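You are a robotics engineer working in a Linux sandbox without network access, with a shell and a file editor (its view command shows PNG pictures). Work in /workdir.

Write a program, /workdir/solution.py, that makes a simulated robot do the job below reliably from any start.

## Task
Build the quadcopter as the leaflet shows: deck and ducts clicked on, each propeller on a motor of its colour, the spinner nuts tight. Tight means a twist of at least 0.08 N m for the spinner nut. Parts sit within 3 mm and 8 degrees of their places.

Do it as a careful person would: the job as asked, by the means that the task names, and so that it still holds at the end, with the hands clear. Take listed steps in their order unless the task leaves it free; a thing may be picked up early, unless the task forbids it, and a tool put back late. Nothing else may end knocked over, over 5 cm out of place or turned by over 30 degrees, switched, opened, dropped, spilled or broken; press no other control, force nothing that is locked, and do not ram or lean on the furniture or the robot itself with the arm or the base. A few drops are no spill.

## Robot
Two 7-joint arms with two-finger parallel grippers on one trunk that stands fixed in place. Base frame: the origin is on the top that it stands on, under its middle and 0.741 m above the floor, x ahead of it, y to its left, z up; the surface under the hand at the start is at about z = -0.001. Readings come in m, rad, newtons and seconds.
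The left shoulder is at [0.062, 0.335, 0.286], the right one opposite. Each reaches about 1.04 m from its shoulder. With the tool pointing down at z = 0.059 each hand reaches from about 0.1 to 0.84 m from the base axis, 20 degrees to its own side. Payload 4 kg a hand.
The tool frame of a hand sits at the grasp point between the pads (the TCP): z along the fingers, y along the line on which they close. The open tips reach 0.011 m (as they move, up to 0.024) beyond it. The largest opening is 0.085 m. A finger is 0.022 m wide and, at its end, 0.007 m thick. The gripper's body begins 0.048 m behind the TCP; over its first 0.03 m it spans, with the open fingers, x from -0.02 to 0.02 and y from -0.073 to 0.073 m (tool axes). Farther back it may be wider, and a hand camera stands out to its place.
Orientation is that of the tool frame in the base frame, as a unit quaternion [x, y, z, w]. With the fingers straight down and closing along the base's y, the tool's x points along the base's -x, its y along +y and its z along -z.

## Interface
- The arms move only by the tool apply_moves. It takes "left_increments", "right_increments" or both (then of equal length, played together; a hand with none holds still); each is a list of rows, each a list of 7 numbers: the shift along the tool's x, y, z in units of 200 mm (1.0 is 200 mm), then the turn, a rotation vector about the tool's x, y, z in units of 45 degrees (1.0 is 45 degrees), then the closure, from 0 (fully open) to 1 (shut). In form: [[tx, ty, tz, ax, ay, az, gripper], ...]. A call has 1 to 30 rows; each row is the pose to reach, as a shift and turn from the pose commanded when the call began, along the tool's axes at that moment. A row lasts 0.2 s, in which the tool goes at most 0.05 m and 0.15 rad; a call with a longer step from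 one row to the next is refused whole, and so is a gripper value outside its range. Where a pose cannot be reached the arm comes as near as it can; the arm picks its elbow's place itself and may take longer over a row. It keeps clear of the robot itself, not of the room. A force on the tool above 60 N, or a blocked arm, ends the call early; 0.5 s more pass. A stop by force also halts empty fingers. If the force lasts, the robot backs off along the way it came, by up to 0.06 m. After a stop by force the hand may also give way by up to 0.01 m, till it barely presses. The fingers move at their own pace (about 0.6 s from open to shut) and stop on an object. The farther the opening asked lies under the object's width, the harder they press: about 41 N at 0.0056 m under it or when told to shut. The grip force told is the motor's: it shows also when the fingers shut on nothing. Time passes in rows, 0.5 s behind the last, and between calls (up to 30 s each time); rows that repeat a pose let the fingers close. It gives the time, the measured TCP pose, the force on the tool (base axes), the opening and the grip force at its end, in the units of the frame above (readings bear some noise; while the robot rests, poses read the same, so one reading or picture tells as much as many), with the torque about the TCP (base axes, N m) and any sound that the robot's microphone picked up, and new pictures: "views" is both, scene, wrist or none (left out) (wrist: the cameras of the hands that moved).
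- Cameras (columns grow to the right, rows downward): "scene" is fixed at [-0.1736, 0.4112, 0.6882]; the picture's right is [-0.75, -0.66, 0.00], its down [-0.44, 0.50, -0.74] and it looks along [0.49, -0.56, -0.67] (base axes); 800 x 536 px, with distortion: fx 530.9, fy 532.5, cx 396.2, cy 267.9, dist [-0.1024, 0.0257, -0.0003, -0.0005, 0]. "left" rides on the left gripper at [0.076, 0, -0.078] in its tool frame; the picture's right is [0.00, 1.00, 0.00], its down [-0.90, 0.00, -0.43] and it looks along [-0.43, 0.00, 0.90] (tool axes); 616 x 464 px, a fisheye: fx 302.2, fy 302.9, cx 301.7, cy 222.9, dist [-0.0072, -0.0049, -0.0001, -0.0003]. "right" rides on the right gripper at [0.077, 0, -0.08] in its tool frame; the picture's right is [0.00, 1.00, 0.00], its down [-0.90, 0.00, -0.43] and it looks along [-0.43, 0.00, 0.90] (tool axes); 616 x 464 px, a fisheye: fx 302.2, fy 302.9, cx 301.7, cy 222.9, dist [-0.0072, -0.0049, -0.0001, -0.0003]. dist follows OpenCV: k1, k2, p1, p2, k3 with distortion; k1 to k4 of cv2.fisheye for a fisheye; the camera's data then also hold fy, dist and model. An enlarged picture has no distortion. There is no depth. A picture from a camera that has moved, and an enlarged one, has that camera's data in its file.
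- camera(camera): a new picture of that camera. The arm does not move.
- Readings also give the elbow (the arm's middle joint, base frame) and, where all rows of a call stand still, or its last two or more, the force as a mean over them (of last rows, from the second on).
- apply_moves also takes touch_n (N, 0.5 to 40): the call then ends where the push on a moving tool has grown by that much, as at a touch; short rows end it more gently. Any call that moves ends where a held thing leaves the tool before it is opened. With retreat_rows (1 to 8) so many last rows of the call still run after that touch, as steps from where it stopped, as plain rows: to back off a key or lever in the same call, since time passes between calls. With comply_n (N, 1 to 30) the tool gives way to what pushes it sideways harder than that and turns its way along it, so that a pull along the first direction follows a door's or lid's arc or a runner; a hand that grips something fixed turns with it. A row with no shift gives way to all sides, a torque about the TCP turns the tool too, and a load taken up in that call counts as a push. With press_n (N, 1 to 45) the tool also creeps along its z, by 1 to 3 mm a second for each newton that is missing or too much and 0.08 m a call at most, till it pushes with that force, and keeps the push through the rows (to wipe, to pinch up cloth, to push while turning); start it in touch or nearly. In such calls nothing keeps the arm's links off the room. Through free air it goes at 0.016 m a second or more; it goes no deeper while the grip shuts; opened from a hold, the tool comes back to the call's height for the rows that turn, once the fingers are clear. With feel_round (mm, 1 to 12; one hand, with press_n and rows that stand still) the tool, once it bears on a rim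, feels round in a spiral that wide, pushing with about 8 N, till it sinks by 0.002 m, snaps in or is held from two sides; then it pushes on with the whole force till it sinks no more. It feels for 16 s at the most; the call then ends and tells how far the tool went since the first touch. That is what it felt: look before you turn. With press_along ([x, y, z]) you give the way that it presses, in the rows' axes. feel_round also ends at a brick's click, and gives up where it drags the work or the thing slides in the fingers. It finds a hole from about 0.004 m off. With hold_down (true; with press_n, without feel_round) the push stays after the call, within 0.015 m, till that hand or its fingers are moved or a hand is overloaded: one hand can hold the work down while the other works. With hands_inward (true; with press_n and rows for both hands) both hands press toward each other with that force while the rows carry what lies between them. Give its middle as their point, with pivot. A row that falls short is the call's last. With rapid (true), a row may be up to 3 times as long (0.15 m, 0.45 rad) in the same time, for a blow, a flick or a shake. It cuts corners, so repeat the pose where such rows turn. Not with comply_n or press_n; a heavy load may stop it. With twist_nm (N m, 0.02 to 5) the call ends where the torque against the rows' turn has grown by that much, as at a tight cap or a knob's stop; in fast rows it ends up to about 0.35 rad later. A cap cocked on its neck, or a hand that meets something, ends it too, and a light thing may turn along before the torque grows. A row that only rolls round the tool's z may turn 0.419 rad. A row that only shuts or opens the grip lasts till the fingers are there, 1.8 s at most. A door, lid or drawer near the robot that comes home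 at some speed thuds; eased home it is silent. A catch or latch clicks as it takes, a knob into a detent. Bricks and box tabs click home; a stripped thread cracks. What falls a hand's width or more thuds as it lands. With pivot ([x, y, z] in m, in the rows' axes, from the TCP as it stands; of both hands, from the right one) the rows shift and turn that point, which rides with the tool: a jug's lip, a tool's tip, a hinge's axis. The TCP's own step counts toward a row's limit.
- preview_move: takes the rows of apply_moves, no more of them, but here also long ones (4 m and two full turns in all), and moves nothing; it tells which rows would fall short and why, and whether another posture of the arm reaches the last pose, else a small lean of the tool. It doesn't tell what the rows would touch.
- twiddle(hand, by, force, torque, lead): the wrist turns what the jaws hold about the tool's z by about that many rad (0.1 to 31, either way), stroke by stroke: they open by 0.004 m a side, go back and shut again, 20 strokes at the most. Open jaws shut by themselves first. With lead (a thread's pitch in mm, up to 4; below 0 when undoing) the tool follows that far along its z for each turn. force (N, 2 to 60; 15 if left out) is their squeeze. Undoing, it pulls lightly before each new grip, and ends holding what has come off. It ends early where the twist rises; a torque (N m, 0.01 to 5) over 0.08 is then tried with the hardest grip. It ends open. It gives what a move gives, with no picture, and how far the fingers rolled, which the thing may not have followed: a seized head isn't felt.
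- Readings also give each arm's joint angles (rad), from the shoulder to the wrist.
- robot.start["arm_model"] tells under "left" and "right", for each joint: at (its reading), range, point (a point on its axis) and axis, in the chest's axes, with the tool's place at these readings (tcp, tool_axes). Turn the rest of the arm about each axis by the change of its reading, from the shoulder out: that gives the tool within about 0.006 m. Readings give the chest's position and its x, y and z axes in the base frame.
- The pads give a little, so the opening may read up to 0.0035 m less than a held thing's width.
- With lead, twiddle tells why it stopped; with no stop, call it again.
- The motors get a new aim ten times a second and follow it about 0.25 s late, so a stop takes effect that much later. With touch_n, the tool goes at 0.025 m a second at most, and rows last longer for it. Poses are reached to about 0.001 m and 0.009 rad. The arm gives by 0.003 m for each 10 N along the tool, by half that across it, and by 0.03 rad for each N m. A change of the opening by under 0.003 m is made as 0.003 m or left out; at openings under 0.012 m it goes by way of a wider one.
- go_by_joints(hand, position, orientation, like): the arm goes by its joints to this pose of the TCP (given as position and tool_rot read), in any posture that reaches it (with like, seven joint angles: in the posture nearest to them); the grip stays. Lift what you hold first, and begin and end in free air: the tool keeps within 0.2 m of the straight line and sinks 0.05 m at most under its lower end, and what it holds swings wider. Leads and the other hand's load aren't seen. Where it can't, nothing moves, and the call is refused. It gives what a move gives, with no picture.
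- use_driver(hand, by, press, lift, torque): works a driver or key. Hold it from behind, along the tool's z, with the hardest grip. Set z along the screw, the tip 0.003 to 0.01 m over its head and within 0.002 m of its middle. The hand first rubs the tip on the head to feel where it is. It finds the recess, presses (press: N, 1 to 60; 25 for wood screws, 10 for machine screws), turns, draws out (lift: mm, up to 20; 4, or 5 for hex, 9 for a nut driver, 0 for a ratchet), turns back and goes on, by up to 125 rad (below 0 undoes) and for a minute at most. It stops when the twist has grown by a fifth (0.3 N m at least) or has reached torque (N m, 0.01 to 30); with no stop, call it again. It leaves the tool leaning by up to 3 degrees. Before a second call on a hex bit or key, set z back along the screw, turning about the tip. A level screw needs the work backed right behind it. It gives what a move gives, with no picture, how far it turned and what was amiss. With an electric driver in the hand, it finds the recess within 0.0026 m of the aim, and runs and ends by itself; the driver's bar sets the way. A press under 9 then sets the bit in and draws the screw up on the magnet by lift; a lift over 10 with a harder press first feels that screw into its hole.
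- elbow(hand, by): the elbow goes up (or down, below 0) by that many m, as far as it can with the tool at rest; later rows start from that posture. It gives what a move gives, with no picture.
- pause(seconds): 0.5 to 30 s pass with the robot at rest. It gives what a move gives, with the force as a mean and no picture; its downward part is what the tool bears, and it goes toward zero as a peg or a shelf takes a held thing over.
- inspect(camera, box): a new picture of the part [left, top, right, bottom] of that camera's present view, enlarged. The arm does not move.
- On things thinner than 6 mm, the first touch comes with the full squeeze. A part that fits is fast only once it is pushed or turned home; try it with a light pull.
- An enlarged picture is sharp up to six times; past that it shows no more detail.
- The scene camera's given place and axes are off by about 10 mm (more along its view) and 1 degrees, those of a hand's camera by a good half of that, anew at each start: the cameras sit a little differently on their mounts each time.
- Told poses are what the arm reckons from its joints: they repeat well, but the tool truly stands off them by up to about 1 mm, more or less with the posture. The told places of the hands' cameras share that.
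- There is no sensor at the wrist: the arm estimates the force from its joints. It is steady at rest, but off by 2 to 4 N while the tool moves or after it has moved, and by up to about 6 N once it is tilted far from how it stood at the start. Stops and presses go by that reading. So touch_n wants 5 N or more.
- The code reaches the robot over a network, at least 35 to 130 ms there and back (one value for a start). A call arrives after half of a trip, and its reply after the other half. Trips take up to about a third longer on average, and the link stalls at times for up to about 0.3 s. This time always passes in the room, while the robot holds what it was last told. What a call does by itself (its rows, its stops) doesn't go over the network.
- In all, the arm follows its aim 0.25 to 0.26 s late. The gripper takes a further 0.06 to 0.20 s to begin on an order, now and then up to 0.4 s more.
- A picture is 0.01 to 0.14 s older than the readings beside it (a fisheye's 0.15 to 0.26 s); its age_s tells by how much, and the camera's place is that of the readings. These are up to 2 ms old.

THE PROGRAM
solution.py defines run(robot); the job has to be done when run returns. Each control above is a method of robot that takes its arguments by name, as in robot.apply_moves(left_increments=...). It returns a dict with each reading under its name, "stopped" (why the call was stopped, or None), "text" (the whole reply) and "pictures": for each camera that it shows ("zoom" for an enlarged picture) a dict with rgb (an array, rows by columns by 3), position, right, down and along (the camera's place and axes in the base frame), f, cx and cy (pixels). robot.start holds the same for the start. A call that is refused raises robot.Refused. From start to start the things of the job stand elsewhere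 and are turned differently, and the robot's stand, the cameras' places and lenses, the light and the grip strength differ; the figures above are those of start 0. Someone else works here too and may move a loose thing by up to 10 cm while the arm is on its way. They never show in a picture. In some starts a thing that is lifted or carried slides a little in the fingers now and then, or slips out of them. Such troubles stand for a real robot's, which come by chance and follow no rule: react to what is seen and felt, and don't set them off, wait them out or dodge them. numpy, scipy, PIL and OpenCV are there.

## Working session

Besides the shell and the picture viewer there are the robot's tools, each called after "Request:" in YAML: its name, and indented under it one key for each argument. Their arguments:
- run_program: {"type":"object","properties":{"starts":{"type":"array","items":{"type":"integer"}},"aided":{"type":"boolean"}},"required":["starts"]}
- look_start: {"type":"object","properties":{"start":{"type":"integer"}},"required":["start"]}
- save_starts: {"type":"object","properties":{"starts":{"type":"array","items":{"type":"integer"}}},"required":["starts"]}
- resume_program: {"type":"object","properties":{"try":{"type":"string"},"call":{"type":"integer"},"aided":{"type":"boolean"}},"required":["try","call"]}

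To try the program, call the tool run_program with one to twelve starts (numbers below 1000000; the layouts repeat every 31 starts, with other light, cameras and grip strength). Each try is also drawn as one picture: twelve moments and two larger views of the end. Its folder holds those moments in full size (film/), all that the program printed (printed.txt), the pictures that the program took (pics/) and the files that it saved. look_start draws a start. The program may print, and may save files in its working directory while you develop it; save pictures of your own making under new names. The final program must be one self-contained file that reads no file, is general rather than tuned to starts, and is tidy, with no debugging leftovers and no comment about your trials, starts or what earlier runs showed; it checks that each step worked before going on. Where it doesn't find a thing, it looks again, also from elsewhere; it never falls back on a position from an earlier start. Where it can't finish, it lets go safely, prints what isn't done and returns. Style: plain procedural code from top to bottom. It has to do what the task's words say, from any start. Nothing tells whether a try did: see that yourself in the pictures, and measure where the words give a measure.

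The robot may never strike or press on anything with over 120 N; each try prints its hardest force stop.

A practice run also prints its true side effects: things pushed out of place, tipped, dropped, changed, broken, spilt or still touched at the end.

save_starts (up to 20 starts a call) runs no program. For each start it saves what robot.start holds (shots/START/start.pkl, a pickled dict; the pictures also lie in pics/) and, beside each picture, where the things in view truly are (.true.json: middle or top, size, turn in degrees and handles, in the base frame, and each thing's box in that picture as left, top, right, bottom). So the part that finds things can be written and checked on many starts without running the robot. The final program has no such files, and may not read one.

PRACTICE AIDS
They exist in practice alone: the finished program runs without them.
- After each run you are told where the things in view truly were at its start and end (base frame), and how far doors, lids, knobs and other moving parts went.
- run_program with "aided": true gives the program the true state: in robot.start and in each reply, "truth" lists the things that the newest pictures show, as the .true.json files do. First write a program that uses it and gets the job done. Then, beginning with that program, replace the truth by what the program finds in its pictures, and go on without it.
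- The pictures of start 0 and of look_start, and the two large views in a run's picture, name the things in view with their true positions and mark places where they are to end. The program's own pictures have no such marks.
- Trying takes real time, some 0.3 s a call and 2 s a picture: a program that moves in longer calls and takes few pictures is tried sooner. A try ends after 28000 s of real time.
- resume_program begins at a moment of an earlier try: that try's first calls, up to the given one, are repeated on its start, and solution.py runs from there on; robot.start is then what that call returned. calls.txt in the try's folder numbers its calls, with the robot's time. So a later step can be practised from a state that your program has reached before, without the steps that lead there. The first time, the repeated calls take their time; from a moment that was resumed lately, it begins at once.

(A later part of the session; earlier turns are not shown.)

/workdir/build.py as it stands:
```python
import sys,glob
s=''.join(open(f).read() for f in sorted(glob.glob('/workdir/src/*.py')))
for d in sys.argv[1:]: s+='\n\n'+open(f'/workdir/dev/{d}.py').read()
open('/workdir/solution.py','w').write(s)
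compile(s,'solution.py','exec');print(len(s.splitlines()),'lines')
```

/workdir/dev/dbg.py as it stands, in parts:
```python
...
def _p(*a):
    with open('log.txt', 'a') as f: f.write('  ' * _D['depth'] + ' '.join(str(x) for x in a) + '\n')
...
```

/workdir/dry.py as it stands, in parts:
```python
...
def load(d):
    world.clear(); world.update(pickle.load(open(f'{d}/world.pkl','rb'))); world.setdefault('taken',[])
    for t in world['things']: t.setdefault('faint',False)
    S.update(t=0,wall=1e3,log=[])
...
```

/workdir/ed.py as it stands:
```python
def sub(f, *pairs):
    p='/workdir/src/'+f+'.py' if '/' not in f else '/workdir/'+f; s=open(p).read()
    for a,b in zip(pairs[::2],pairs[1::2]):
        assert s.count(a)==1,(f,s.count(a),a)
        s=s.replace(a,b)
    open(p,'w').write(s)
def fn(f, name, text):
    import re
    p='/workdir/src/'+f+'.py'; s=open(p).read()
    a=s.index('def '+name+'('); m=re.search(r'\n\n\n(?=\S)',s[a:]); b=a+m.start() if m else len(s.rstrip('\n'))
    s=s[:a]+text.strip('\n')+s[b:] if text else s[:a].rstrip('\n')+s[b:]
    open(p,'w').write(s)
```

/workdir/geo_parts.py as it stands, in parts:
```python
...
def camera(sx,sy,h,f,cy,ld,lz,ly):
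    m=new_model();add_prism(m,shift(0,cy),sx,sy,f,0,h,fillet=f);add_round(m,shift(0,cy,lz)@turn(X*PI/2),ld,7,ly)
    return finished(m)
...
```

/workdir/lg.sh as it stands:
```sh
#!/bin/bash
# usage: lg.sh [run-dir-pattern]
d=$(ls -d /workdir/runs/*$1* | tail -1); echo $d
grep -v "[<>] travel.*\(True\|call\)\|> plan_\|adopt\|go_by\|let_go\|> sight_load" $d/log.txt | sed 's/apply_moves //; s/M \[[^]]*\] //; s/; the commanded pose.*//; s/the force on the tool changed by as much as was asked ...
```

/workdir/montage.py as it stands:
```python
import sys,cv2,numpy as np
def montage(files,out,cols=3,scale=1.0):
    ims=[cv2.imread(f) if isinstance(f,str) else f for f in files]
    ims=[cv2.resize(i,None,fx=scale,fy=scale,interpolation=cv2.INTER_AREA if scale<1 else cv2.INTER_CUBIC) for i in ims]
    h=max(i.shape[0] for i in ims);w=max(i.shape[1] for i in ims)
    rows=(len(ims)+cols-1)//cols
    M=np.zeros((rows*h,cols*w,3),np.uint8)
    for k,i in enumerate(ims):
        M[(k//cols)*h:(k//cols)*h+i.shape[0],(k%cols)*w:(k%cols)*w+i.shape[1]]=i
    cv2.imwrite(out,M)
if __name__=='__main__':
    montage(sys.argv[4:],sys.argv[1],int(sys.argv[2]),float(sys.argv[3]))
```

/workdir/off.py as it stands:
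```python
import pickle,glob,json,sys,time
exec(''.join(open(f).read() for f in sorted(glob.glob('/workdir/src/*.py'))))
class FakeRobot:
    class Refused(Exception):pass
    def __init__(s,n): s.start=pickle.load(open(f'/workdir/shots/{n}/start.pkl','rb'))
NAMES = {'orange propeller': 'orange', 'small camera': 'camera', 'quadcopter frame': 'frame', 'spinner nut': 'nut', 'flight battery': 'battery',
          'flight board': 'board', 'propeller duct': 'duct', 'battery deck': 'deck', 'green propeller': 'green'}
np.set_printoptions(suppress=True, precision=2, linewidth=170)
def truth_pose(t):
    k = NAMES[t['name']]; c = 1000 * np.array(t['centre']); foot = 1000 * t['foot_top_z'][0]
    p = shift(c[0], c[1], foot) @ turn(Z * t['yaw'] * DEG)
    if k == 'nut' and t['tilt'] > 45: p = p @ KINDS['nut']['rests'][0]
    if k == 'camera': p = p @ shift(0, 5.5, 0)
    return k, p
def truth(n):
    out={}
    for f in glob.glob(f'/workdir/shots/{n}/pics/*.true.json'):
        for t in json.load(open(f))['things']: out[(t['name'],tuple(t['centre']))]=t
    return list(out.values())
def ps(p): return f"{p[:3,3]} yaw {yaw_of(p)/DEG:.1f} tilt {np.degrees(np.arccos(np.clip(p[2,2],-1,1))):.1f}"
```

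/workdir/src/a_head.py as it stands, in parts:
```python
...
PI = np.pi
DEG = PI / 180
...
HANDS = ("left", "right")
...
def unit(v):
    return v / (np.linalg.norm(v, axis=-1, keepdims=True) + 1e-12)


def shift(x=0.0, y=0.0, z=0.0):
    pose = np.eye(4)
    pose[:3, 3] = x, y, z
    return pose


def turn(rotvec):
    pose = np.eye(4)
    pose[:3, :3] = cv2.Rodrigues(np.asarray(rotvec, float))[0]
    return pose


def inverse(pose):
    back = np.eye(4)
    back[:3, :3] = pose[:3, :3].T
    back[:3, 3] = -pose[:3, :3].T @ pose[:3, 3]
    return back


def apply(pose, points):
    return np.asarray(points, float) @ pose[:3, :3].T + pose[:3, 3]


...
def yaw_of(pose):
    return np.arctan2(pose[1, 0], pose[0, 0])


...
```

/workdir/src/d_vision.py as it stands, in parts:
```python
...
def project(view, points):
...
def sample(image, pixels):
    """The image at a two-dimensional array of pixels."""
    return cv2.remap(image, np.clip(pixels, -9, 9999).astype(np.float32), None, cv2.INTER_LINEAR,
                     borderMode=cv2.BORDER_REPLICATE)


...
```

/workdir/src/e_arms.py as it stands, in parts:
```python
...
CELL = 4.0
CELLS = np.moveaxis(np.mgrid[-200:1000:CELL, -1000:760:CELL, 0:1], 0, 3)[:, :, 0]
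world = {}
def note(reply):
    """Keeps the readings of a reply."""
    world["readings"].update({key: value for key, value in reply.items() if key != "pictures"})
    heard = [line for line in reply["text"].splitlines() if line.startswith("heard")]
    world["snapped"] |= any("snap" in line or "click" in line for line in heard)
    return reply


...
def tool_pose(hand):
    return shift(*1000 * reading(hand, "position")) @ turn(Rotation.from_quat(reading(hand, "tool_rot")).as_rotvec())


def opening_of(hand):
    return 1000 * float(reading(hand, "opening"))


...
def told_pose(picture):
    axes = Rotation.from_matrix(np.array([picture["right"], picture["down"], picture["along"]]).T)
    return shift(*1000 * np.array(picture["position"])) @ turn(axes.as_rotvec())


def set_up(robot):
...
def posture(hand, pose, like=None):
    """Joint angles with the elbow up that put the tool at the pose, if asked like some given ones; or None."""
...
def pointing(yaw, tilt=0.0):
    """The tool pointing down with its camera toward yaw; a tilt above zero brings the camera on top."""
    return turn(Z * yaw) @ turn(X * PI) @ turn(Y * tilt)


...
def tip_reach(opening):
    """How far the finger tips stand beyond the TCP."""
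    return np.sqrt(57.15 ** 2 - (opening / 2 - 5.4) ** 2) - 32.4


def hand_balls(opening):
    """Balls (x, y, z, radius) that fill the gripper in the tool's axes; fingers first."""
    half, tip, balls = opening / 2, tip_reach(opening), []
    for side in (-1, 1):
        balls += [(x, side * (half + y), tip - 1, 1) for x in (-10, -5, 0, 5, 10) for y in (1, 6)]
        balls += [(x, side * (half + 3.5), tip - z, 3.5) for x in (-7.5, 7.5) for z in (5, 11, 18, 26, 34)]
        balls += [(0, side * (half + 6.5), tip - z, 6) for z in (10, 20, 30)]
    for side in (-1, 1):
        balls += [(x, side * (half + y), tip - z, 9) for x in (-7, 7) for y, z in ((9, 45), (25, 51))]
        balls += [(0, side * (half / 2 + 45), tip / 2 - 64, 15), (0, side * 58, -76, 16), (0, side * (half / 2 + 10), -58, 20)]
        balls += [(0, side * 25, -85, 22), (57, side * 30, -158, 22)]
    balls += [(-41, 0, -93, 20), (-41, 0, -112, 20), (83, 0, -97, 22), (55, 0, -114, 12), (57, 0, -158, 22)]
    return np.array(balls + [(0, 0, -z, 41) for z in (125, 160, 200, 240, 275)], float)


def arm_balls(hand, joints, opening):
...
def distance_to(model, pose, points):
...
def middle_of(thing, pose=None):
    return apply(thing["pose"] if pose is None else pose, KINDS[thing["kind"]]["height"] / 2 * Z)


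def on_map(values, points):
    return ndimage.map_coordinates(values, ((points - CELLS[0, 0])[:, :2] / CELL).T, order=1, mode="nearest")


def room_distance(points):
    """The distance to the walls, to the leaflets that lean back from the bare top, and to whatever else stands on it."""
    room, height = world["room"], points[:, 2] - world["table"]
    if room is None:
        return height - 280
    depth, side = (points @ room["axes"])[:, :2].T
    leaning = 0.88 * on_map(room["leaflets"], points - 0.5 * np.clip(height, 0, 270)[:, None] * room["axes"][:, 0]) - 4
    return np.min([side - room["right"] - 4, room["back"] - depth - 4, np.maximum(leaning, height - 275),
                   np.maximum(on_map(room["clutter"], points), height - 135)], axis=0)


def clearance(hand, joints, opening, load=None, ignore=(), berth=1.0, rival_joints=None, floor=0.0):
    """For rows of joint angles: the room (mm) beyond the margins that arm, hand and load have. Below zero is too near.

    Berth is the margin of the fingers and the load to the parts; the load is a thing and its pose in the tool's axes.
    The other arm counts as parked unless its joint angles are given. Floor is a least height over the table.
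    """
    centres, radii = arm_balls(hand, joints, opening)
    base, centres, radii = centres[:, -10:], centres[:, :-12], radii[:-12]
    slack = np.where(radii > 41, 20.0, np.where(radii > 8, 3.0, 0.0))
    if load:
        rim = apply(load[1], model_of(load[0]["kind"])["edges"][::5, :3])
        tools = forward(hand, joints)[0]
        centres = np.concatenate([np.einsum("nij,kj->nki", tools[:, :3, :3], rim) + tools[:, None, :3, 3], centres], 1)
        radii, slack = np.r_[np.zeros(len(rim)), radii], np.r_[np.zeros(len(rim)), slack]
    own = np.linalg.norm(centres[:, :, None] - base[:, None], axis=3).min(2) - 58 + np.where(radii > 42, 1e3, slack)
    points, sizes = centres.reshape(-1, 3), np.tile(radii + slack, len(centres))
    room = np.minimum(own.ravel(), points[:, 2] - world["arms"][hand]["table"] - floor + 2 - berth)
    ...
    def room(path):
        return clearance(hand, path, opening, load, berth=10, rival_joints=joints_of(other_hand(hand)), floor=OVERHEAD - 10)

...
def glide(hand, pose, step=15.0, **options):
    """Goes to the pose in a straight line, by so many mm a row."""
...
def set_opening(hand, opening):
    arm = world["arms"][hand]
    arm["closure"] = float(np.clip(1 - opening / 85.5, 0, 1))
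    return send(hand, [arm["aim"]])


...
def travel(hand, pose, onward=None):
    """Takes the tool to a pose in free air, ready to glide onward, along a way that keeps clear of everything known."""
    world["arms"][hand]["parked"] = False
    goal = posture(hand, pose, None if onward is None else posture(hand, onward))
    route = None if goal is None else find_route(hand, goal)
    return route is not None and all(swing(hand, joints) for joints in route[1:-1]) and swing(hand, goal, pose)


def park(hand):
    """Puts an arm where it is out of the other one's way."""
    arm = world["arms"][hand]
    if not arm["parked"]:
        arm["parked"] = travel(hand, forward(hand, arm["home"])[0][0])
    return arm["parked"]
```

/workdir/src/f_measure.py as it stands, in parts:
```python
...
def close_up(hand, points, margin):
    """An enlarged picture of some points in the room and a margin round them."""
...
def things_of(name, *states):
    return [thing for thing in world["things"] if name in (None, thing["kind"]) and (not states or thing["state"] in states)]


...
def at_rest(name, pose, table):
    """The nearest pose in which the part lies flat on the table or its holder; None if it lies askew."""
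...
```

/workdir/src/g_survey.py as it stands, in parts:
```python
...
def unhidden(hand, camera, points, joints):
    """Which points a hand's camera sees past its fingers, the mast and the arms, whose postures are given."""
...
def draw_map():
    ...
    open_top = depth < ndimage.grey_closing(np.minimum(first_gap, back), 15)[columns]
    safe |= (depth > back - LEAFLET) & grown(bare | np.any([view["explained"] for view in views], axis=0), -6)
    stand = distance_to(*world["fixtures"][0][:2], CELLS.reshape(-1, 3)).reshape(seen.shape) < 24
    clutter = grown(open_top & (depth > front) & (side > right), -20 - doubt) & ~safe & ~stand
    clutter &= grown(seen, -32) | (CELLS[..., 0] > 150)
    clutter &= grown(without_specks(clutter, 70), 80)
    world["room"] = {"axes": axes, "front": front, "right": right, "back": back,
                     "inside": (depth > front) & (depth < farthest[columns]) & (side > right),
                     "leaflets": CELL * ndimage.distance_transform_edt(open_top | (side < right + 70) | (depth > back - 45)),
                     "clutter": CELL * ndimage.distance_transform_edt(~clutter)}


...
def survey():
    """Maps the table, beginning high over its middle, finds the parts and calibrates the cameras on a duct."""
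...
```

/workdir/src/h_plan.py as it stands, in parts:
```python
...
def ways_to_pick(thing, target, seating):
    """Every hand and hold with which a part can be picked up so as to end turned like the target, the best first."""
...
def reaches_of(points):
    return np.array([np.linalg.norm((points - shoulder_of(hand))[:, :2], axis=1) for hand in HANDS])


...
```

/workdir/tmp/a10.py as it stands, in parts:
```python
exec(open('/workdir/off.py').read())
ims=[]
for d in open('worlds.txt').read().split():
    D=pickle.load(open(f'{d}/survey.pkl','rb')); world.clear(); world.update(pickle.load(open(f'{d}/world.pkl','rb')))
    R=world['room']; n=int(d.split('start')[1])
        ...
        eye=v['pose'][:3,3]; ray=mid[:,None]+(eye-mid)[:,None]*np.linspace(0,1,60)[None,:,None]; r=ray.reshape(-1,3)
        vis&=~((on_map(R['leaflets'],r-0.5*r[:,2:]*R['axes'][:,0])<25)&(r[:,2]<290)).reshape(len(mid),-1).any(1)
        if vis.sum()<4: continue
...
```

View /workdir/tmp/m.png

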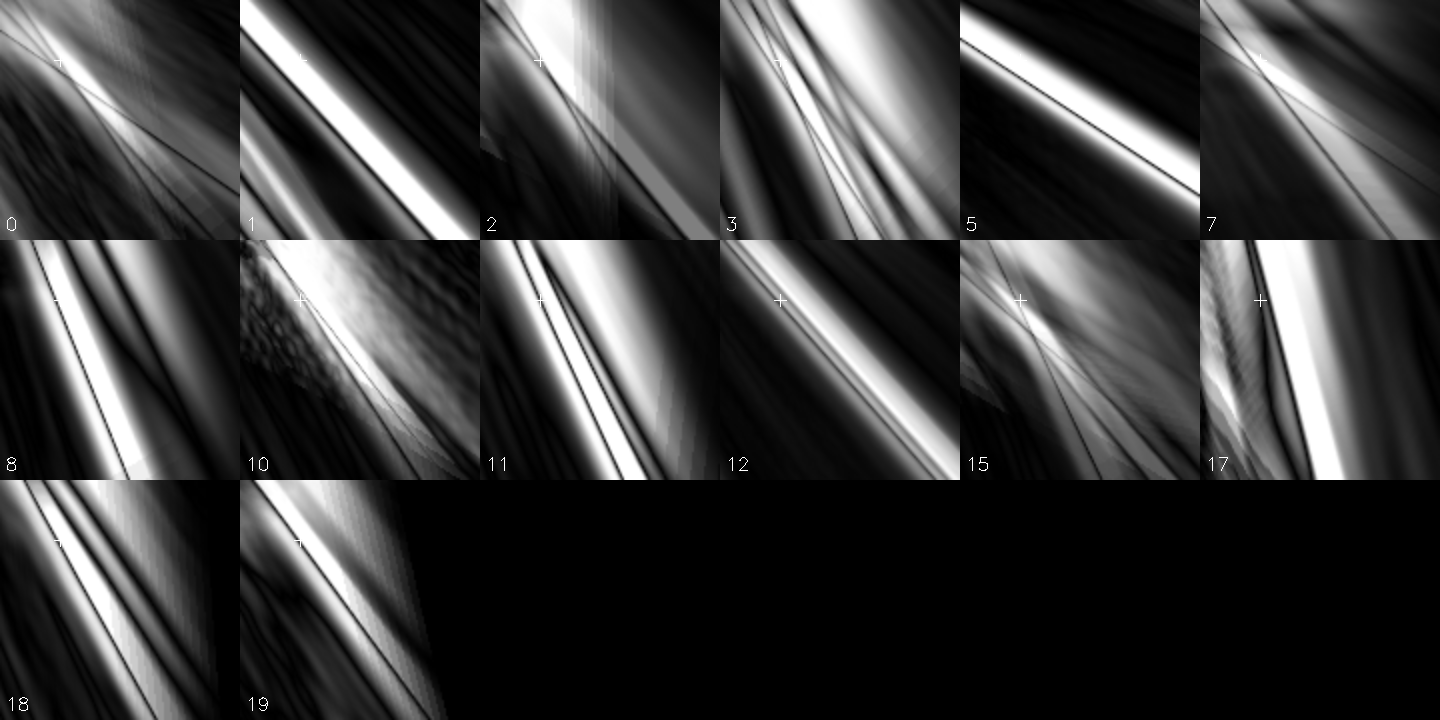

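```bash
cd /workdir && cat > tmp/a11.py <<'E'
exec(open('/workdir/off.py').read())
def vis_of(v,pts,R,m=12):
    vis=unhidden(v['hand'],v,pts,v['joints']); eye=v['pose'][:3,3]
    r=(pts[:,None]+(eye-pts)[:,None]*np.linspace(0,1,80)[None,:,None]).reshape(-1,3)
    return vis&~((on_map(R['leaflets'],r-0.5*r[:,2:]*R['axes'][:,0])<m)&(r[:,2]<290)).reshape(len(pts),-1).any(1)
def edge(views,R,pts,n,m=12):
    o=np.arange(-14,14,.5); out=np.full(len(pts),np.nan); best=np.full(len(pts),620.)
    for v in views:
        vis=vis_of(v,pts,R,m); d=np.linalg.norm(pts-v['pose'][:3,3],axis=1)
        c=sample(cv2.GaussianBlur(v['rgb'].astype(np.float32),(0,0),.7),project(v,pts[:,None]+o[None,:,None]*n))
        w=np.log(c[...,0]+4)-np.log(c[...,2]+4) if m>0 else c[...,2]**2.2
        g=np.abs(ndimage.gaussian_filter(w,(1,2),order=(0,1))); k=vis&(d<best); out[k]=o[g.argmax(1)][k]; best[k]=d[k]
    return out
for d in open('worlds.txt').read().split():
    D=pickle.load(open(f'{d}/survey.pkl','rb')); world.clear(); world.update(pickle.load(open(f'{d}/world.pkl','rb')))
    R=world['room']; n=int(d.split('start')[1]); A=R['axes']; views=D['views']; T=world['table']
    depth, side = np.moveaxis(CELLS @ A[:, :2], 2, 0)
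    m=(R['leaflets']==0)&(side<R['right']+400); le=np.percentile(side[m],0.5); foot=np.percentile(depth[m],1)
    s=np.arange(R['back']-500,R['back']-20,5); e=edge(views,R,np.c_[s,0*s+R['right'],0*s+T]@A.T,-A[:,1]); er=[np.nanmedian(e[:40]),np.nanmedian(e[55:])]
    s=np.arange(15,90,3.)+R['right']; eb=np.nanmedian(edge(views,R,np.c_[0*s+R['back'],s,0*s+T]@A.T,A[:,0]))
    s=np.arange(10,400,4.)+le; e=edge(views,R,np.c_[0*s+foot,s,0*s+T]@A.T,A[:,0],-1); ef=[np.nanmedian(e[:30]),np.nanmedian(e[-30:])]
    s=np.arange(10,170,4.)+foot; el=np.nanmedian(edge([v for v in views if v['pose'][:3,3]@A[:,1]<le-10],R,np.c_[s,0*s+le,0*s+T]@A.T,A[:,1],-1))
    rays=[]
    for v in views:
        mid=np.array([R['back']+14,R['right']-14,0])@A.T+np.arange(10,260,6)[:,None]*Z; vis=vis_of(v,mid,R,25)
        if vis.sum()<4: continue
        eye=v['pose'][:3,3]; t=np.cross(Z,unit((mid[0]-eye)*[1,1,0])); o=np.arange(-25,25,.5)
        L=sample(np.log(v['rgb'].mean(2).astype(np.float32)+5),project(v,mid[vis][:,None]+o[None,:,None]*t)).mean(0)
        k=ndimage.gaussian_filter1d(L,4,order=2)[15:-15].argmax()+15; tr=t@A
        # tr0*gb - tr1*gr = o + 14*(tr0-tr1)
        rays.append('gr-%.2fgb=%.1f'%(tr[0]/tr[1],-(o[k]+14*(tr[0]-tr[1]))/tr[1]))
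    print(n,'right',np.round(er,1),'back',eb,'foot',np.round(ef,1),'ledge',el,rays)
E
python3 -W ignore tmp/a11.py
```

```text
0 right [2.  3.5] back nan foot [-6.5 -6. ] ledge 7.0 ['gr-0.92gb=-3.0', 'gr-0.71gb=0.3', 'gr-1.44gb=-6.1']
1 right [0.  3.5] back nan foot [-6.2  3.5] ledge 10.5 ['gr-0.93gb=-12.1']
2 right [1.5 5. ] back 2.5 foot [-3.   4.8] ledge 9.75 ['gr-0.60gb=2.1', 'gr-0.85gb=0.8']
3 right [1.  3.5] back nan foot [-5. -2.] ledge nan ['gr-0.66gb=-3.6', 'gr-0.46gb=0.4']
4 right [4.  3.5] back 3.0 foot [-3.  -0.5] ledge 11.0 []
5 right [2.  2.5] back nan foot [-5.5 -2.5] ledge 8.75 ['gr-1.54gb=-11.2']
6 right [3.5 4.5] back nan foot [-6.5 -1.2] ledge 3.0 []
7 right [1.5 0.5] back 3.0 foot [-3.5 -1. ] ledge nan ['gr-0.80gb=-2.3', 'gr-1.45gb=-8.1', 'gr-0.81gb=-2.6']
8 right [0.5 2.5] back 6.0 foot [-4.8  5.2] ledge nan ['gr-0.42gb=-0.6']
9 right [1. 2.] back 2.0 foot [-5.5  1. ] ledge 3.0 ['gr-1.03gb=-2.5']
10 right [2.5 3.5] back 1.0 foot [-5.2 -7.2] ledge 5.25 ['gr-0.65gb=3.1', 'gr-0.78gb=5.0']
11 right [1.8 1.5] back 2.5 foot [-5.  -7.5] ledge 10.25 ['gr-0.47gb=1.9']
12 right [1.  0.5] back 2.5 foot [-4.5 -7. ] ledge 8.5 ['gr-0.88gb=9.1', 'gr-0.88gb=0.4']
15 right [1.  3.5] back 9.5 foot [4.8 2.5] ledge nan ['gr-1.22gb=-12.5', 'gr-0.50gb=-0.8', 'gr-0.85gb=-7.1']
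16 right [2.5 2.5] back nan foot [-0.5  2.2] ledge nan []
17 right [5.  5.5] back 0.0 foot [-3. -4.] ledge 10.25 ['gr-0.26gb=7.3']
18 right [2.  3.5] back 5.0 foot [-3.2  2. ] ledge 0.25 ['gr-0.56gb=0.4']
19 right [3.  3.5] back nan foot [-5.5 -5.5] ledge 6.0 ['gr-0.75gb=0.4']
```

```bash
cd /workdir
python3 - <<'E'
import cv2,numpy as np,glob
F=sorted(glob.glob('shots/*/pics/000_scene.png'))
exec(open('/workdir/off.py').read())
ims=[]
for n in range(21):
    r=FakeRobot(n); set_up(r); p=r.start['pictures']['scene']; T=told_pose(p)
    for h in HANDS:
        c=apply(inverse(T),apply(tool_pose(h),[0,0,-80]))
        def pr(P): return cv2.projectPoints(apply(inverse(T),P).reshape(-1,1,3),np.zeros(3),np.zeros(3),np.array([[p['f'],0,p['cx']],[0,p['fy'],p['cy']],[0,0,1]]),np.array(p['dist']))[0][:,0]
        u=pr(apply(tool_pose(h),[0,0,-80]))[0]
        if 70<u[0]<730 and 90<u[1]<450: print(n,h,c[2].round(),u.round(),unit(apply(inverse(tool_pose(h)),T[:3,3])))
E
```

```text
1 left 843.0 [325. 151.] [ 0.46 -0.11 -0.88]
1 right 815.0 [685. 107.] [ 0.49  0.36 -0.8 ]
2 left 814.0 [230. 133.] [ 0.79  0.47 -0.39]
2 right 1150.0 [399. 103.] [ 0.63  0.69 -0.34]
3 left 650.0 [342. 126.] [ 0.71 -0.11 -0.69]
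3 right 598.0 [557. 145.] [ 0.64  0.35 -0.68]
4 left 664.0 [116. 225.] [ 0.69  0.41 -0.59]
5 left 1038.0 [255. 266.] [ 0.49  0.39 -0.78]
6 left 849.0 [170. 157.] [ 0.53 -0.02 -0.85]
7 left 624.0 [ 91. 180.] [ 0.59  0.73 -0.34]
7 right 1119.0 [481.  98.] [ 0.1   0.97 -0.21]
8 left 853.0 [108. 157.] [ 0.69  0.26 -0.67]
9 left 690.0 [306. 127.] [ 0.75  0.39 -0.54]
10 left 768.0 [174. 137.] [ 0.78  0.23 -0.58]
11 left 715.0 [111. 186.] [ 0.6   0.46 -0.66]
12 left 830.0 [156. 131.] [ 0.73  0.4  -0.55]
13 left 733.0 [145. 108.] [ 0.82  0.27 -0.5 ]
14 left 755.0 [238. 148.] [ 0.69  0.2  -0.69]
15 left 753.0 [286. 146.] [ 0.55  0.03 -0.83]
15 right 807.0 [499.  93.] [ 0.43  0.46 -0.78]
16 left 786.0 [291. 168.] [ 0.35 -0.13 -0.93]
16 right 798.0 [600. 196.] [ 0.26  0.33 -0.91]
18 left 701.0 [256. 126.] [ 0.59  0.3  -0.75]
19 left 799.0 [205. 109.] [ 0.77  0.44 -0.46]
20 left 822.0 [235.  90.] [ 0.77  0.44 -0.46]
```

```bash
cd /workdir && cat > dev/t7.py <<'E'
def build():
    W=_pickle.load(open('/workdir/runs/020_start9/world.pkl','rb'))
    for h in HANDS: world['arms'][h].update({k:W['arms'][h][k] for k in ('error','mount','table')})
    world['room']=W['room']; out=[]
    park('left'); park('right')
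    _p(travel('left', shift(400,130,300)@pointing(-PI/2,PI/2+0.3)))
    for yaw,o in ((-90,24),(-90,60),(0,24),(45,24),(90,24),(90,0)):
        set_opening('right',o)
        if travel('right', shift(400,-130,230)@pointing(yaw*DEG)):
            v=close_up('left',apply(tool_pose('right'),[0,0,-85]),125); out.append((v,tool_pose('right'),opening_of('right')))
    _pickle.dump(out,open('hand.pkl','wb'))
    return ['all']
def _map(n): pass
E
python3 build.py dbg t7
```

```text
2114 lines
```

Request:
run_program:
  starts: [9]

```text
start 9: the program ran to its end; ended at 80 s after 30 calls; force stops 0; side effects: none; picture: runs/021_start9/film.png
truly, at the start (base frame, m): quadcopter frame middle [0.36, -0.213, 0.014], turned 8.0 degrees; flight board middle [0.176, -0.202, -0.001], turned 91.0 degrees; small camera middle [0.347, -0.464, 0.006], turned 137.0 degrees; flight battery middle [0.582, -0.517, 0.006], turned -91.0 degrees; orange propeller middle [0.404, -0.384, 0.013], turned -94.0 degrees; green propeller middle [0.445, -0.387, 0.013], turned -94.0 degrees; green propeller middle [0.487, -0.39, 0.013], turned -94.0 degrees; orange propeller middle [0.529, -0.392, 0.013], turned -94.0 degrees; battery deck middle [0.125, -0.462, -0.001], turned 44.0 degrees; propeller duct middle [0.214, -0.084, 0.006], turned 147.0 degrees; propeller duct middle [0.204, -0.342, 0.006], turned -84.0 degrees; propeller duct middle [0.41, 0.068, 0.006], turned -71.0 degrees; propeller duct middle [0.423, -0.048, 0.006], turned 0.0 degrees; spinner nut middle [0.493, -0.236, 0.0], turned 85.0 degrees; spinner nut middle [0.284, -0.374, 0.0], turned -140.0 degrees; spinner nut middle [0.293, -0.451, 0.0], turned 76.0 degrees
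truly, at the end (base frame, m): quadcopter frame middle [0.36, -0.213, 0.014], turned 8.0 degrees; flight board middle [0.176, -0.202, -0.001], turned 91.0 degrees; small camera middle [0.347, -0.464, 0.006], turned 137.0 degrees; flight battery middle [0.582, -0.517, 0.006], turned -91.0 degrees; orange propeller middle [0.404, -0.384, 0.013], turned -94.0 degrees; green propeller middle [0.445, -0.387, 0.013], turned -94.0 degrees; green propeller middle [0.487, -0.39, 0.013], turned -94.0 degrees; orange propeller middle [0.529, -0.392, 0.013], turned -94.0 degrees; battery deck middle [0.125, -0.462, -0.001], turned 44.0 degrees; propeller duct middle [0.214, -0.084, 0.006], turned 147.0 degrees; propeller duct middle [0.204, -0.342, 0.006], turned -84.0 degrees; propeller duct middle [0.41, 0.068, 0.006], turned -71.0 degrees; propeller duct middle [0.423, -0.048, 0.006], turned 0.0 degrees; spinner nut middle [0.493, -0.236, 0.0], turned 85.0 degrees; spinner nut middle [0.284, -0.374, 0.0], turned -140.0 degrees; spinner nut middle [0.293, -0.451, 0.0], turned 76.0 degrees
Not fitted: all.
```

```bash
cd /workdir && cat > tmp/h1.py <<'E'
exec(open('/workdir/off.py').read())
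ims=[]
for (v,T,o),ax in zip(pickle.load(open('runs/021_start9/hand.pkl','rb')),range(6)):
    eye=apply(inverse(T),v['pose'][:3,3]); a=unit(np.round(np.cross(Z,unit(eye*[1,1,0]))))
    g=np.mgrid[-190:40:1/2.6,-115:115:1/2.6]; P=g[0][...,None]*Z+g[1][...,None]*a
    im=sample((255*(v['rgb'][...,::-1]/255.)**.55).astype(np.uint8),project(v,apply(T,P))).copy()
    for b in hand_balls(o):
        n=np.cross(a,Z); k=(eye@n)/((eye-b[:3])@n); p=eye+(b[:3]-eye)*k
        cv2.circle(im,(int((p@a+115)*2.6),int((p[2]+190)*2.6)),int(b[3]*k*2.6),(0,255,0),1)
    for t in range(-180,40,20): cv2.putText(im,str(t),(0,int((t+190)*2.6)+4),0,.4,(0,0,255))
    for t in range(-100,101,20): cv2.putText(im,'|'+str(t),(int((t+115)*2.6)-2,590),0,.4,(0,0,255))
    print(eye,a,o); ims.append(im)
cv2.imwrite('tmp/m.png',np.vstack([np.hstack(ims[:3]),np.hstack(ims[3:6])]))
E
python3 tmp/h1.py
```

```text
[-365.97   -0.05 -120.29] [ 0. -1.  0.] 23.599999999999998
[-365.97    0.05 -120.29] [-0. -1.  0.] 59.5
[  -2.12 -365.46 -122.8 ] [ 1. -0.  0.] 23.599999999999998
[ 256.4  -261.46 -119.91] [ 0.71  0.71 -0.  ] 23.599999999999998
[ 365.73    0.49 -120.82] [-0.  1.  0.] 23.599999999999998
[ 365.83    0.49 -120.92] [-0.  1.  0.] 0.0
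```

View /workdir/tmp/m.png

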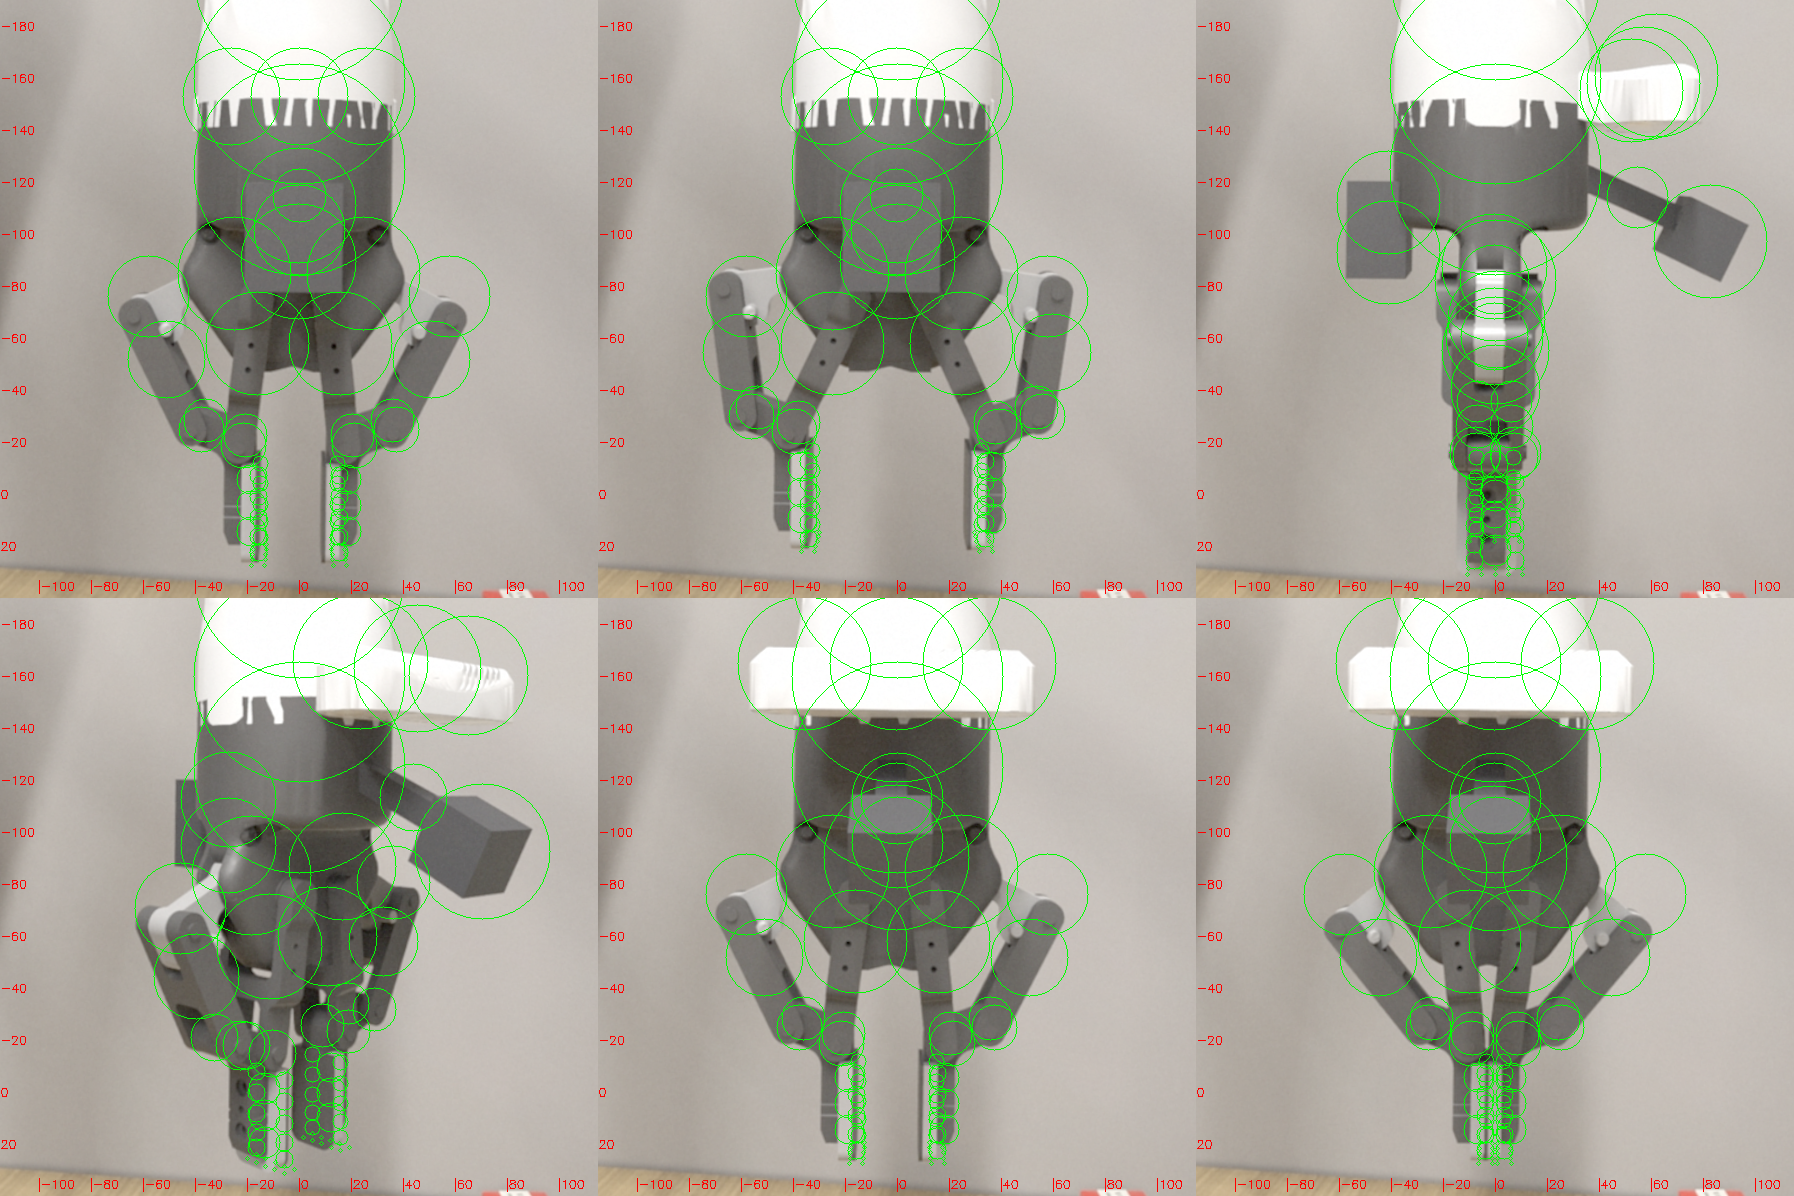

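```bash
cd /workdir && python3 - <<'E'
exec(open('ed.py').read())
fn('e_arms','hand_balls','''
def hand_balls(opening):
    """Balls (x, y, z, radius) that fill the gripper in the tool's axes."""
    half, tip, balls = opening / 2, tip_reach(opening), []
    for side in (-1, 1):
        balls += [(x, side * (half + y), tip - 1, 1) for x in (-10, -5, 0, 5, 10) for y in (1, 6)]
        balls += [(x, side * (half + 3.5), tip - z, 3.5) for x in (-7.5, 7.5) for z in (5, 11, 18, 26, 34)]
        balls += [(0, side * (half + 7.5), tip - z, 6) for z in (10, 20, 30)]
        balls += [(x, side * (half + 9), tip - 45, 8.5) for x in (-9, 9)]
        for x, y, z in np.linspace((7, half + 25, tip - 51), (10, min(56 + half / 4, 64), -62 - 0.54 * half), 5):
            balls += [(x, side * y, z, 8.5), (-x, side * y, z, 8.5)]
        balls += [(0, side * 45, -77, 15), (0, side * (half / 2 + 10), -58, 20), (0, side * 23, -85, 22), (57, side * 30, -155, 22)]
    balls += [(-41, 0, -93, 20), (-41, 0, -112, 20), (81, 0, -98, 22), (55, 0, -114, 12), (57, 0, -155, 22)]
    return np.array(balls + [(0, 0, -z, 41) for z in (125, 160, 200, 240, 275)], float)
''')
sub('e_arms','''leaning = 0.88 * on_map(room["leaflets"], points - 0.5 * np.clip(height, 0, 270)[:, None] * room["axes"][:, 0]) - 4
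    return np.min([side - room["right"] - 4, room["back"] - depth - 4,''','''leaning = on_map(room["leaflets"], points + (7 - 0.5 * np.clip(height, 0, 270))[:, None] * room["axes"][:, 0]) - 1
    return np.min([side - room["right"] + 2, room["back"] - depth + 2,''',
'np.where(radii > 8, 3.0, 0.0)','np.where(radii > 8, 1.5, 0.0)')
sub('g_survey','''CELL * ndimage.distance_transform_edt(open_top | (side < right + 70) | (depth > back - 45)),''','''ndimage.distance_transform_edt(open_top | (side < right + 70) | (depth > back - 45), (0.88 * CELL, CELL)),''')
E
python3 tmp/o6.py $(cat worlds.txt)
cat > tmp/a12.py <<'E'
__name__='x'; exec(open('/workdir/dry.py').read())
def hand_room(T,o,thing):
    b=hand_balls(o); P=apply(T,b[:,:3]); r=b[:,3]+np.where(b[:,3]>8,2.5,1)
    d=np.minimum(room_distance(P),P[:,2]-world['table']+3)
    for m,p,g in world['fixtures']: d=np.minimum(d,distance_to(m,p,P))
    return (d-r).min()
for d in open('worlds.txt').read().split():
    load(d); R=world['room']; depth, side = np.moveaxis(CELLS @ R['axes'][:, :2], 2, 0)
    m=(R['leaflets']==0)&(side<R['right']+400); edge=np.percentile(side[m],0.5); foot=np.percentile(depth[m],1)
    for t in things_of('nut','loose'):
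        rest=at_rest(t['kind'],t['pose'],world['table'])
        if not ways_to_pick(t,rest,False):
            p=middle_of(t)@R['axes']; ax=t['pose'][:3,2]; res={}
            for yaw,lean,roll in itertools.product(range(0,360,15),range(-60,81,10),(0,-15,15)):
                T=shift(*middle_of(t))@pointing(np.arctan2(ax[1],ax[0])+yaw*DEG,lean*DEG)@turn(Z*roll*DEG)
                c=abs(T[:3,1]@ax); w=16.3*np.sqrt(1-c*c)+ (5.1+8*(1-c**4))*c if c<.99 else 21.4
                w=max(w,16.3+5.1*c); T=shift(0,0,4*abs(np.sin(lean*DEG)))@T@shift(0,0,4-tip_reach(w))
                h=hand_room(T,w+8,t)
                if h>-12:
                    j=posture('right',T); k=('side' if yaw%180==0 else 'end' if yaw%90==0 else 'any')+('R' if roll else '')
                    if j is not None:
                        c=clearance('right',j,w+8,ignore=things_of(None,'loose'))[0]; h=h if c>=0 else c
                        res[k]=max(res.get(k,(-99,)),(round(h),yaw,lean,roll))
            print(d[-7:],'wall %.0f leaf-edge %.0f behind %.0f reach %.0f'%(p[1]-R['right'],edge-p[1],p[0]-foot,reaches_of(middle_of(t)[None])[1,0]),dict(sorted(res.items())))
E
python3 tmp/a12.py
```

```text
_start1 wall 66 leaf-edge 76 behind -87 reach 313 {'any': (5, 285, 20, 0), 'anyR': (5, 315, 10, -15), 'end': (5, 270, 20, 0), 'endR': (5, 90, -10, 15), 'side': (-12, 180, -10, 0), 'sideR': (-12, 180, -10, 15)}
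_start1 wall 47 leaf-edge 95 behind -337 reach 129 {'any': (3, 225, 60, 0), 'anyR': (-2, 225, 50, 15), 'end': (-42, 270, 70, 0), 'endR': (-38, 270, 70, -15)}
_start1 wall 97 leaf-edge 45 behind 103 reach 491 {'any': (-9, 75, 0, 0), 'anyR': (-9, 60, 0, -15), 'endR': (-9, 90, 0, 15)}
_start2 wall 65 leaf-edge 86 behind -26 reach 493 {'any': (6, 315, -10, 0), 'anyR': (5, 330, -10, 15), 'end': (6, 270, -10, 0), 'endR': (5, 270, -10, 15), 'side': (-7, 180, -20, 0), 'sideR': (-7, 180, -20, 15)}
_start3 wall 40 leaf-edge 60 behind 82 reach 644 {'any': (-11, 195, -10, 0), 'anyR': (-11, 195, -10, 15)}
_start4 wall 28 leaf-edge 102 behind -0 reach 640 {'any': (4, 105, -20, 0), 'anyR': (3, 105, -20, 15), 'end': (4, 90, -20, 0), 'endR': (3, 90, -20, 15)}
_start5 wall 322 leaf-edge -158 behind -308 reach 118 {'any': (5, 120, -30, 0), 'anyR': (2, 120, -30, 15), 'end': (5, 90, -30, 0), 'endR': (2, 90, -30, 15), 'side': (4, 180, 40, 0), 'sideR': (-1, 180, 40, 15)}
_start5 wall 183 leaf-edge -19 behind -376 reach 75 {'any': (-6, 345, -50, 0), 'anyR': (-5, 345, -50, -15), 'side': (-6, 0, -50, 0), 'sideR': (-7, 0, -50, -15)}
_start7 wall 45 leaf-edge 50 behind 51 reach 654 {'any': (-7, 120, -10, 0), 'anyR': (-2, 120, -10, 15)}
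_start8 wall 50 leaf-edge 74 behind 111 reach 620 {'any': (-5, 195, -30, 0), 'anyR': (-2, 195, -30, 15), 'endR': (-9, 270, 10, 15), 'side': (-4, 180, -20, 0), 'sideR': (-5, 0, 30, 15)}
start11 wall 20 leaf-edge 112 behind 60 reach 590 {'any': (1, 300, 50, 0), 'anyR': (1, 105, -30, -15)}
start12 wall 97 leaf-edge 101 behind -228 reach 239 {'any': (6, 255, 10, 0), 'anyR': (5, 255, 10, 15), 'end': (6, 270, 10, 0), 'endR': (5, 270, 10, 15), 'sideR': (-26, 180, 10, 15)}
start12 wall 12 leaf-edge 185 behind -47 reach 436 {'any': (1, 285, 60, 0), 'anyR': (1, 105, -30, 15), 'end': (3, 270, 60, 0), 'endR': (-1, 270, 40, 15)}
start15 wall 83 leaf-edge 57 behind 47 reach 569 {'any': (-2, 60, -10, 0), 'anyR': (5, 75, -10, 15), 'end': (-4, 270, 0, 0), 'endR': (-4, 90, 0, 15), 'side': (-4, 180, 0, 0), 'sideR': (-4, 180, 0, 15)}
start17 wall 30 leaf-edge 114 behind -65 reach 558 {'any': (4, 285, -20, 0), 'anyR': (2, 300, -20, 15), 'end': (4, 270, -20, 0), 'endR': (2, 270, -20, 15)}
start17 wall 107 leaf-edge 37 behind 85 reach 637 {'any': (-16, 225, -10, 0), 'anyR': (-7, 210, -10, -15), 'endR': (-28, 270, -10, -15)}
start18 wall 83 leaf-edge 43 behind 114 reach 628 {'any': (-12, 150, 0, 0), 'anyR': (-12, 165, 0, 15)}
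start19 wall 101 leaf-edge 47 behind 82 reach 630 {'any': (-10, 300, 0, 0), 'anyR': (-9, 255, -40, -15), 'end': (-22, 270, -20, 0), 'endR': (-9, 270, -10, -15), 'sideR': (-10, 0, 0, -15)}
```

```bash
cd /workdir && cat > dev/t7.py <<'E'
def build():
    W=_pickle.load(open('/workdir/runs/020_start9/world.pkl','rb'))
    for h in HANDS: world['arms'][h].update({k:W['arms'][h][k] for k in ('error','mount','table','cast','calibrated')})
    world.update({k:W[k] for k in ('room','things','fixtures','table')}); R=world['room']; A=R['axes']
    park('left'); park('right')
    depth, side = np.moveaxis(CELLS @ A[:, :2], 2, 0)
    m=(R['leaflets']==0)&(side<R['right']+500); edge=np.percentile(side[m],0.5); foot=np.percentile(depth[m],1)
    set_opening('right',0)
    at=lambda s: shift(*A@[foot+8,edge+s,world['table']+20])@pointing(yaw_of(A)-PI/2,-38*DEG)@shift(0,0,-tip_reach(0))
    _p(travel('right',at(-25)))
    cv2.imwrite('a.jpg',world['robot'].camera(camera='right')['pictures']['right']['rgb'][...,::-1])
    for s in (-12,-2,3,8,13,18):
        r=glide('right',at(s),step=0.5,touch_n=5); r2=note(world['robot'].pause(seconds=0.5)); _p(s,(tool_pose('right')-at(0))[:3,3]@A,r2['right_wrist_force'])
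        if r['stopped'] or np.linalg.norm(r2['right_wrist_force'][:2])>7: break
    glide('right',at(-25),step=3)
    cv2.imwrite('b.jpg',world['robot'].camera(camera='right')['pictures']['right']['rgb'][...,::-1])
    park('right')
    return ['all']
def _map(n): pass
E
python3 build.py dbg t7
```

```text
2120 lines
```

Request:
run_program:
  starts: [9]

```text
start 9: the program ran to its end; ended at 34 s after 11 calls; force stops 0; side effects: none; picture: runs/022_start9/film.png
truly, at the start (base frame, m): quadcopter frame middle [0.36, -0.213, 0.014], turned 8.0 degrees; flight board middle [0.176, -0.202, -0.001], turned 91.0 degrees; small camera middle [0.347, -0.464, 0.006], turned 137.0 degrees; flight battery middle [0.582, -0.517, 0.006], turned -91.0 degrees; orange propeller middle [0.404, -0.384, 0.013], turned -94.0 degrees; green propeller middle [0.445, -0.387, 0.013], turned -94.0 degrees; green propeller middle [0.487, -0.39, 0.013], turned -94.0 degrees; orange propeller middle [0.529, -0.392, 0.013], turned -94.0 degrees; battery deck middle [0.125, -0.462, -0.001], turned 44.0 degrees; propeller duct middle [0.214, -0.084, 0.006], turned 147.0 degrees; propeller duct middle [0.204, -0.342, 0.006], turned -84.0 degrees; propeller duct middle [0.41, 0.068, 0.006], turned -71.0 degrees; propeller duct middle [0.423, -0.048, 0.006], turned 0.0 degrees; spinner nut middle [0.493, -0.236, 0.0], turned 85.0 degrees; spinner nut middle [0.284, -0.374, 0.0], turned -140.0 degrees; spinner nut middle [0.293, -0.451, 0.0], turned 76.0 degrees
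truly, at the end (base frame, m): quadcopter frame middle [0.36, -0.213, 0.014], turned 8.0 degrees; flight board middle [0.176, -0.202, -0.001], turned 91.0 degrees; small camera middle [0.347, -0.464, 0.006], turned 137.0 degrees; flight battery middle [0.582, -0.517, 0.006], turned -91.0 degrees; orange propeller middle [0.404, -0.384, 0.013], turned -94.0 degrees; green propeller middle [0.445, -0.387, 0.013], turned -94.0 degrees; green propeller middle [0.487, -0.39, 0.013], turned -94.0 degrees; orange propeller middle [0.529, -0.392, 0.013], turned -94.0 degrees; battery deck middle [0.125, -0.462, -0.001], turned 44.0 degrees; propeller duct middle [0.214, -0.084, 0.006], turned 147.0 degrees; propeller duct middle [0.204, -0.342, 0.006], turned -84.0 degrees; propeller duct middle [0.41, 0.068, 0.006], turned -71.0 degrees; propeller duct middle [0.423, -0.048, 0.006], turned 0.0 degrees; spinner nut middle [0.493, -0.236, 0.0], turned 85.0 degrees; spinner nut middle [0.284, -0.374, 0.0], turned -140.0 degrees; spinner nut middle [0.293, -0.451, 0.0], turned 76.0 degrees
Not fitted: all.
```

```bash
cd /workdir && ./lg.sh 022 | grep -v THING; python3 montage.py tmp/m.png 2 0.8 runs/022_start9/{a,b}.jpg
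```

```text
/workdir/runs/022_start9
 SWING left delta [-1.14 -0.46 -0.03 0.57 0.01 -0.11 -2.33] max 2.33 time 7.5 joint err 0.218 pose err [0.46 0.01]
< travel False (1.8s)
False
#6 {'touch_n': 5} pos [ 600.8 -333.8 58.1] F [-1.1, -0.9, 1.2] open 0.0 33.6 ['the right forearm leant on something, up to 22 N']
#7 {'touch_n': 5} pos [ 599. -333.7 55.2] F [-0.8, -2.5, 1.2] open 0.0 33.8 STOP ['the right forearm leant on something, up to 19 N', "stopped in row 3 (right hand): touch
#8 pause {'seconds': 0.5} pos [ 599. -333.6 55.3] F [-0.8, -2.5, 1.3] open 0.0 33.2 ['the right forearm leant on something, up to 6 N']
-12 [ 4.11 -11.67 24.35] [-0.8, -2.5, 1.3]
#9 {} pos [ 599.8 -331.3 50.7] F [-1.6, -1.4, 0.6] open 0.0 33.4 STOP ['the right forearm leant on something, up to 39 N', 'stopped in row 6 (right hand): the arm was blocked
TIME 34.4 calls 11 real 18
ARM left True [ 0.95 0.88 -7.55] [ 2.48 4. -6.27] -7.98
ARM right True [ 0.51 -2.44 -3.47] [ 3.17 4.85 -7.76] -8.73
ROOM {'front': -72, 'right': -650, 'back': 726} 8.25
```

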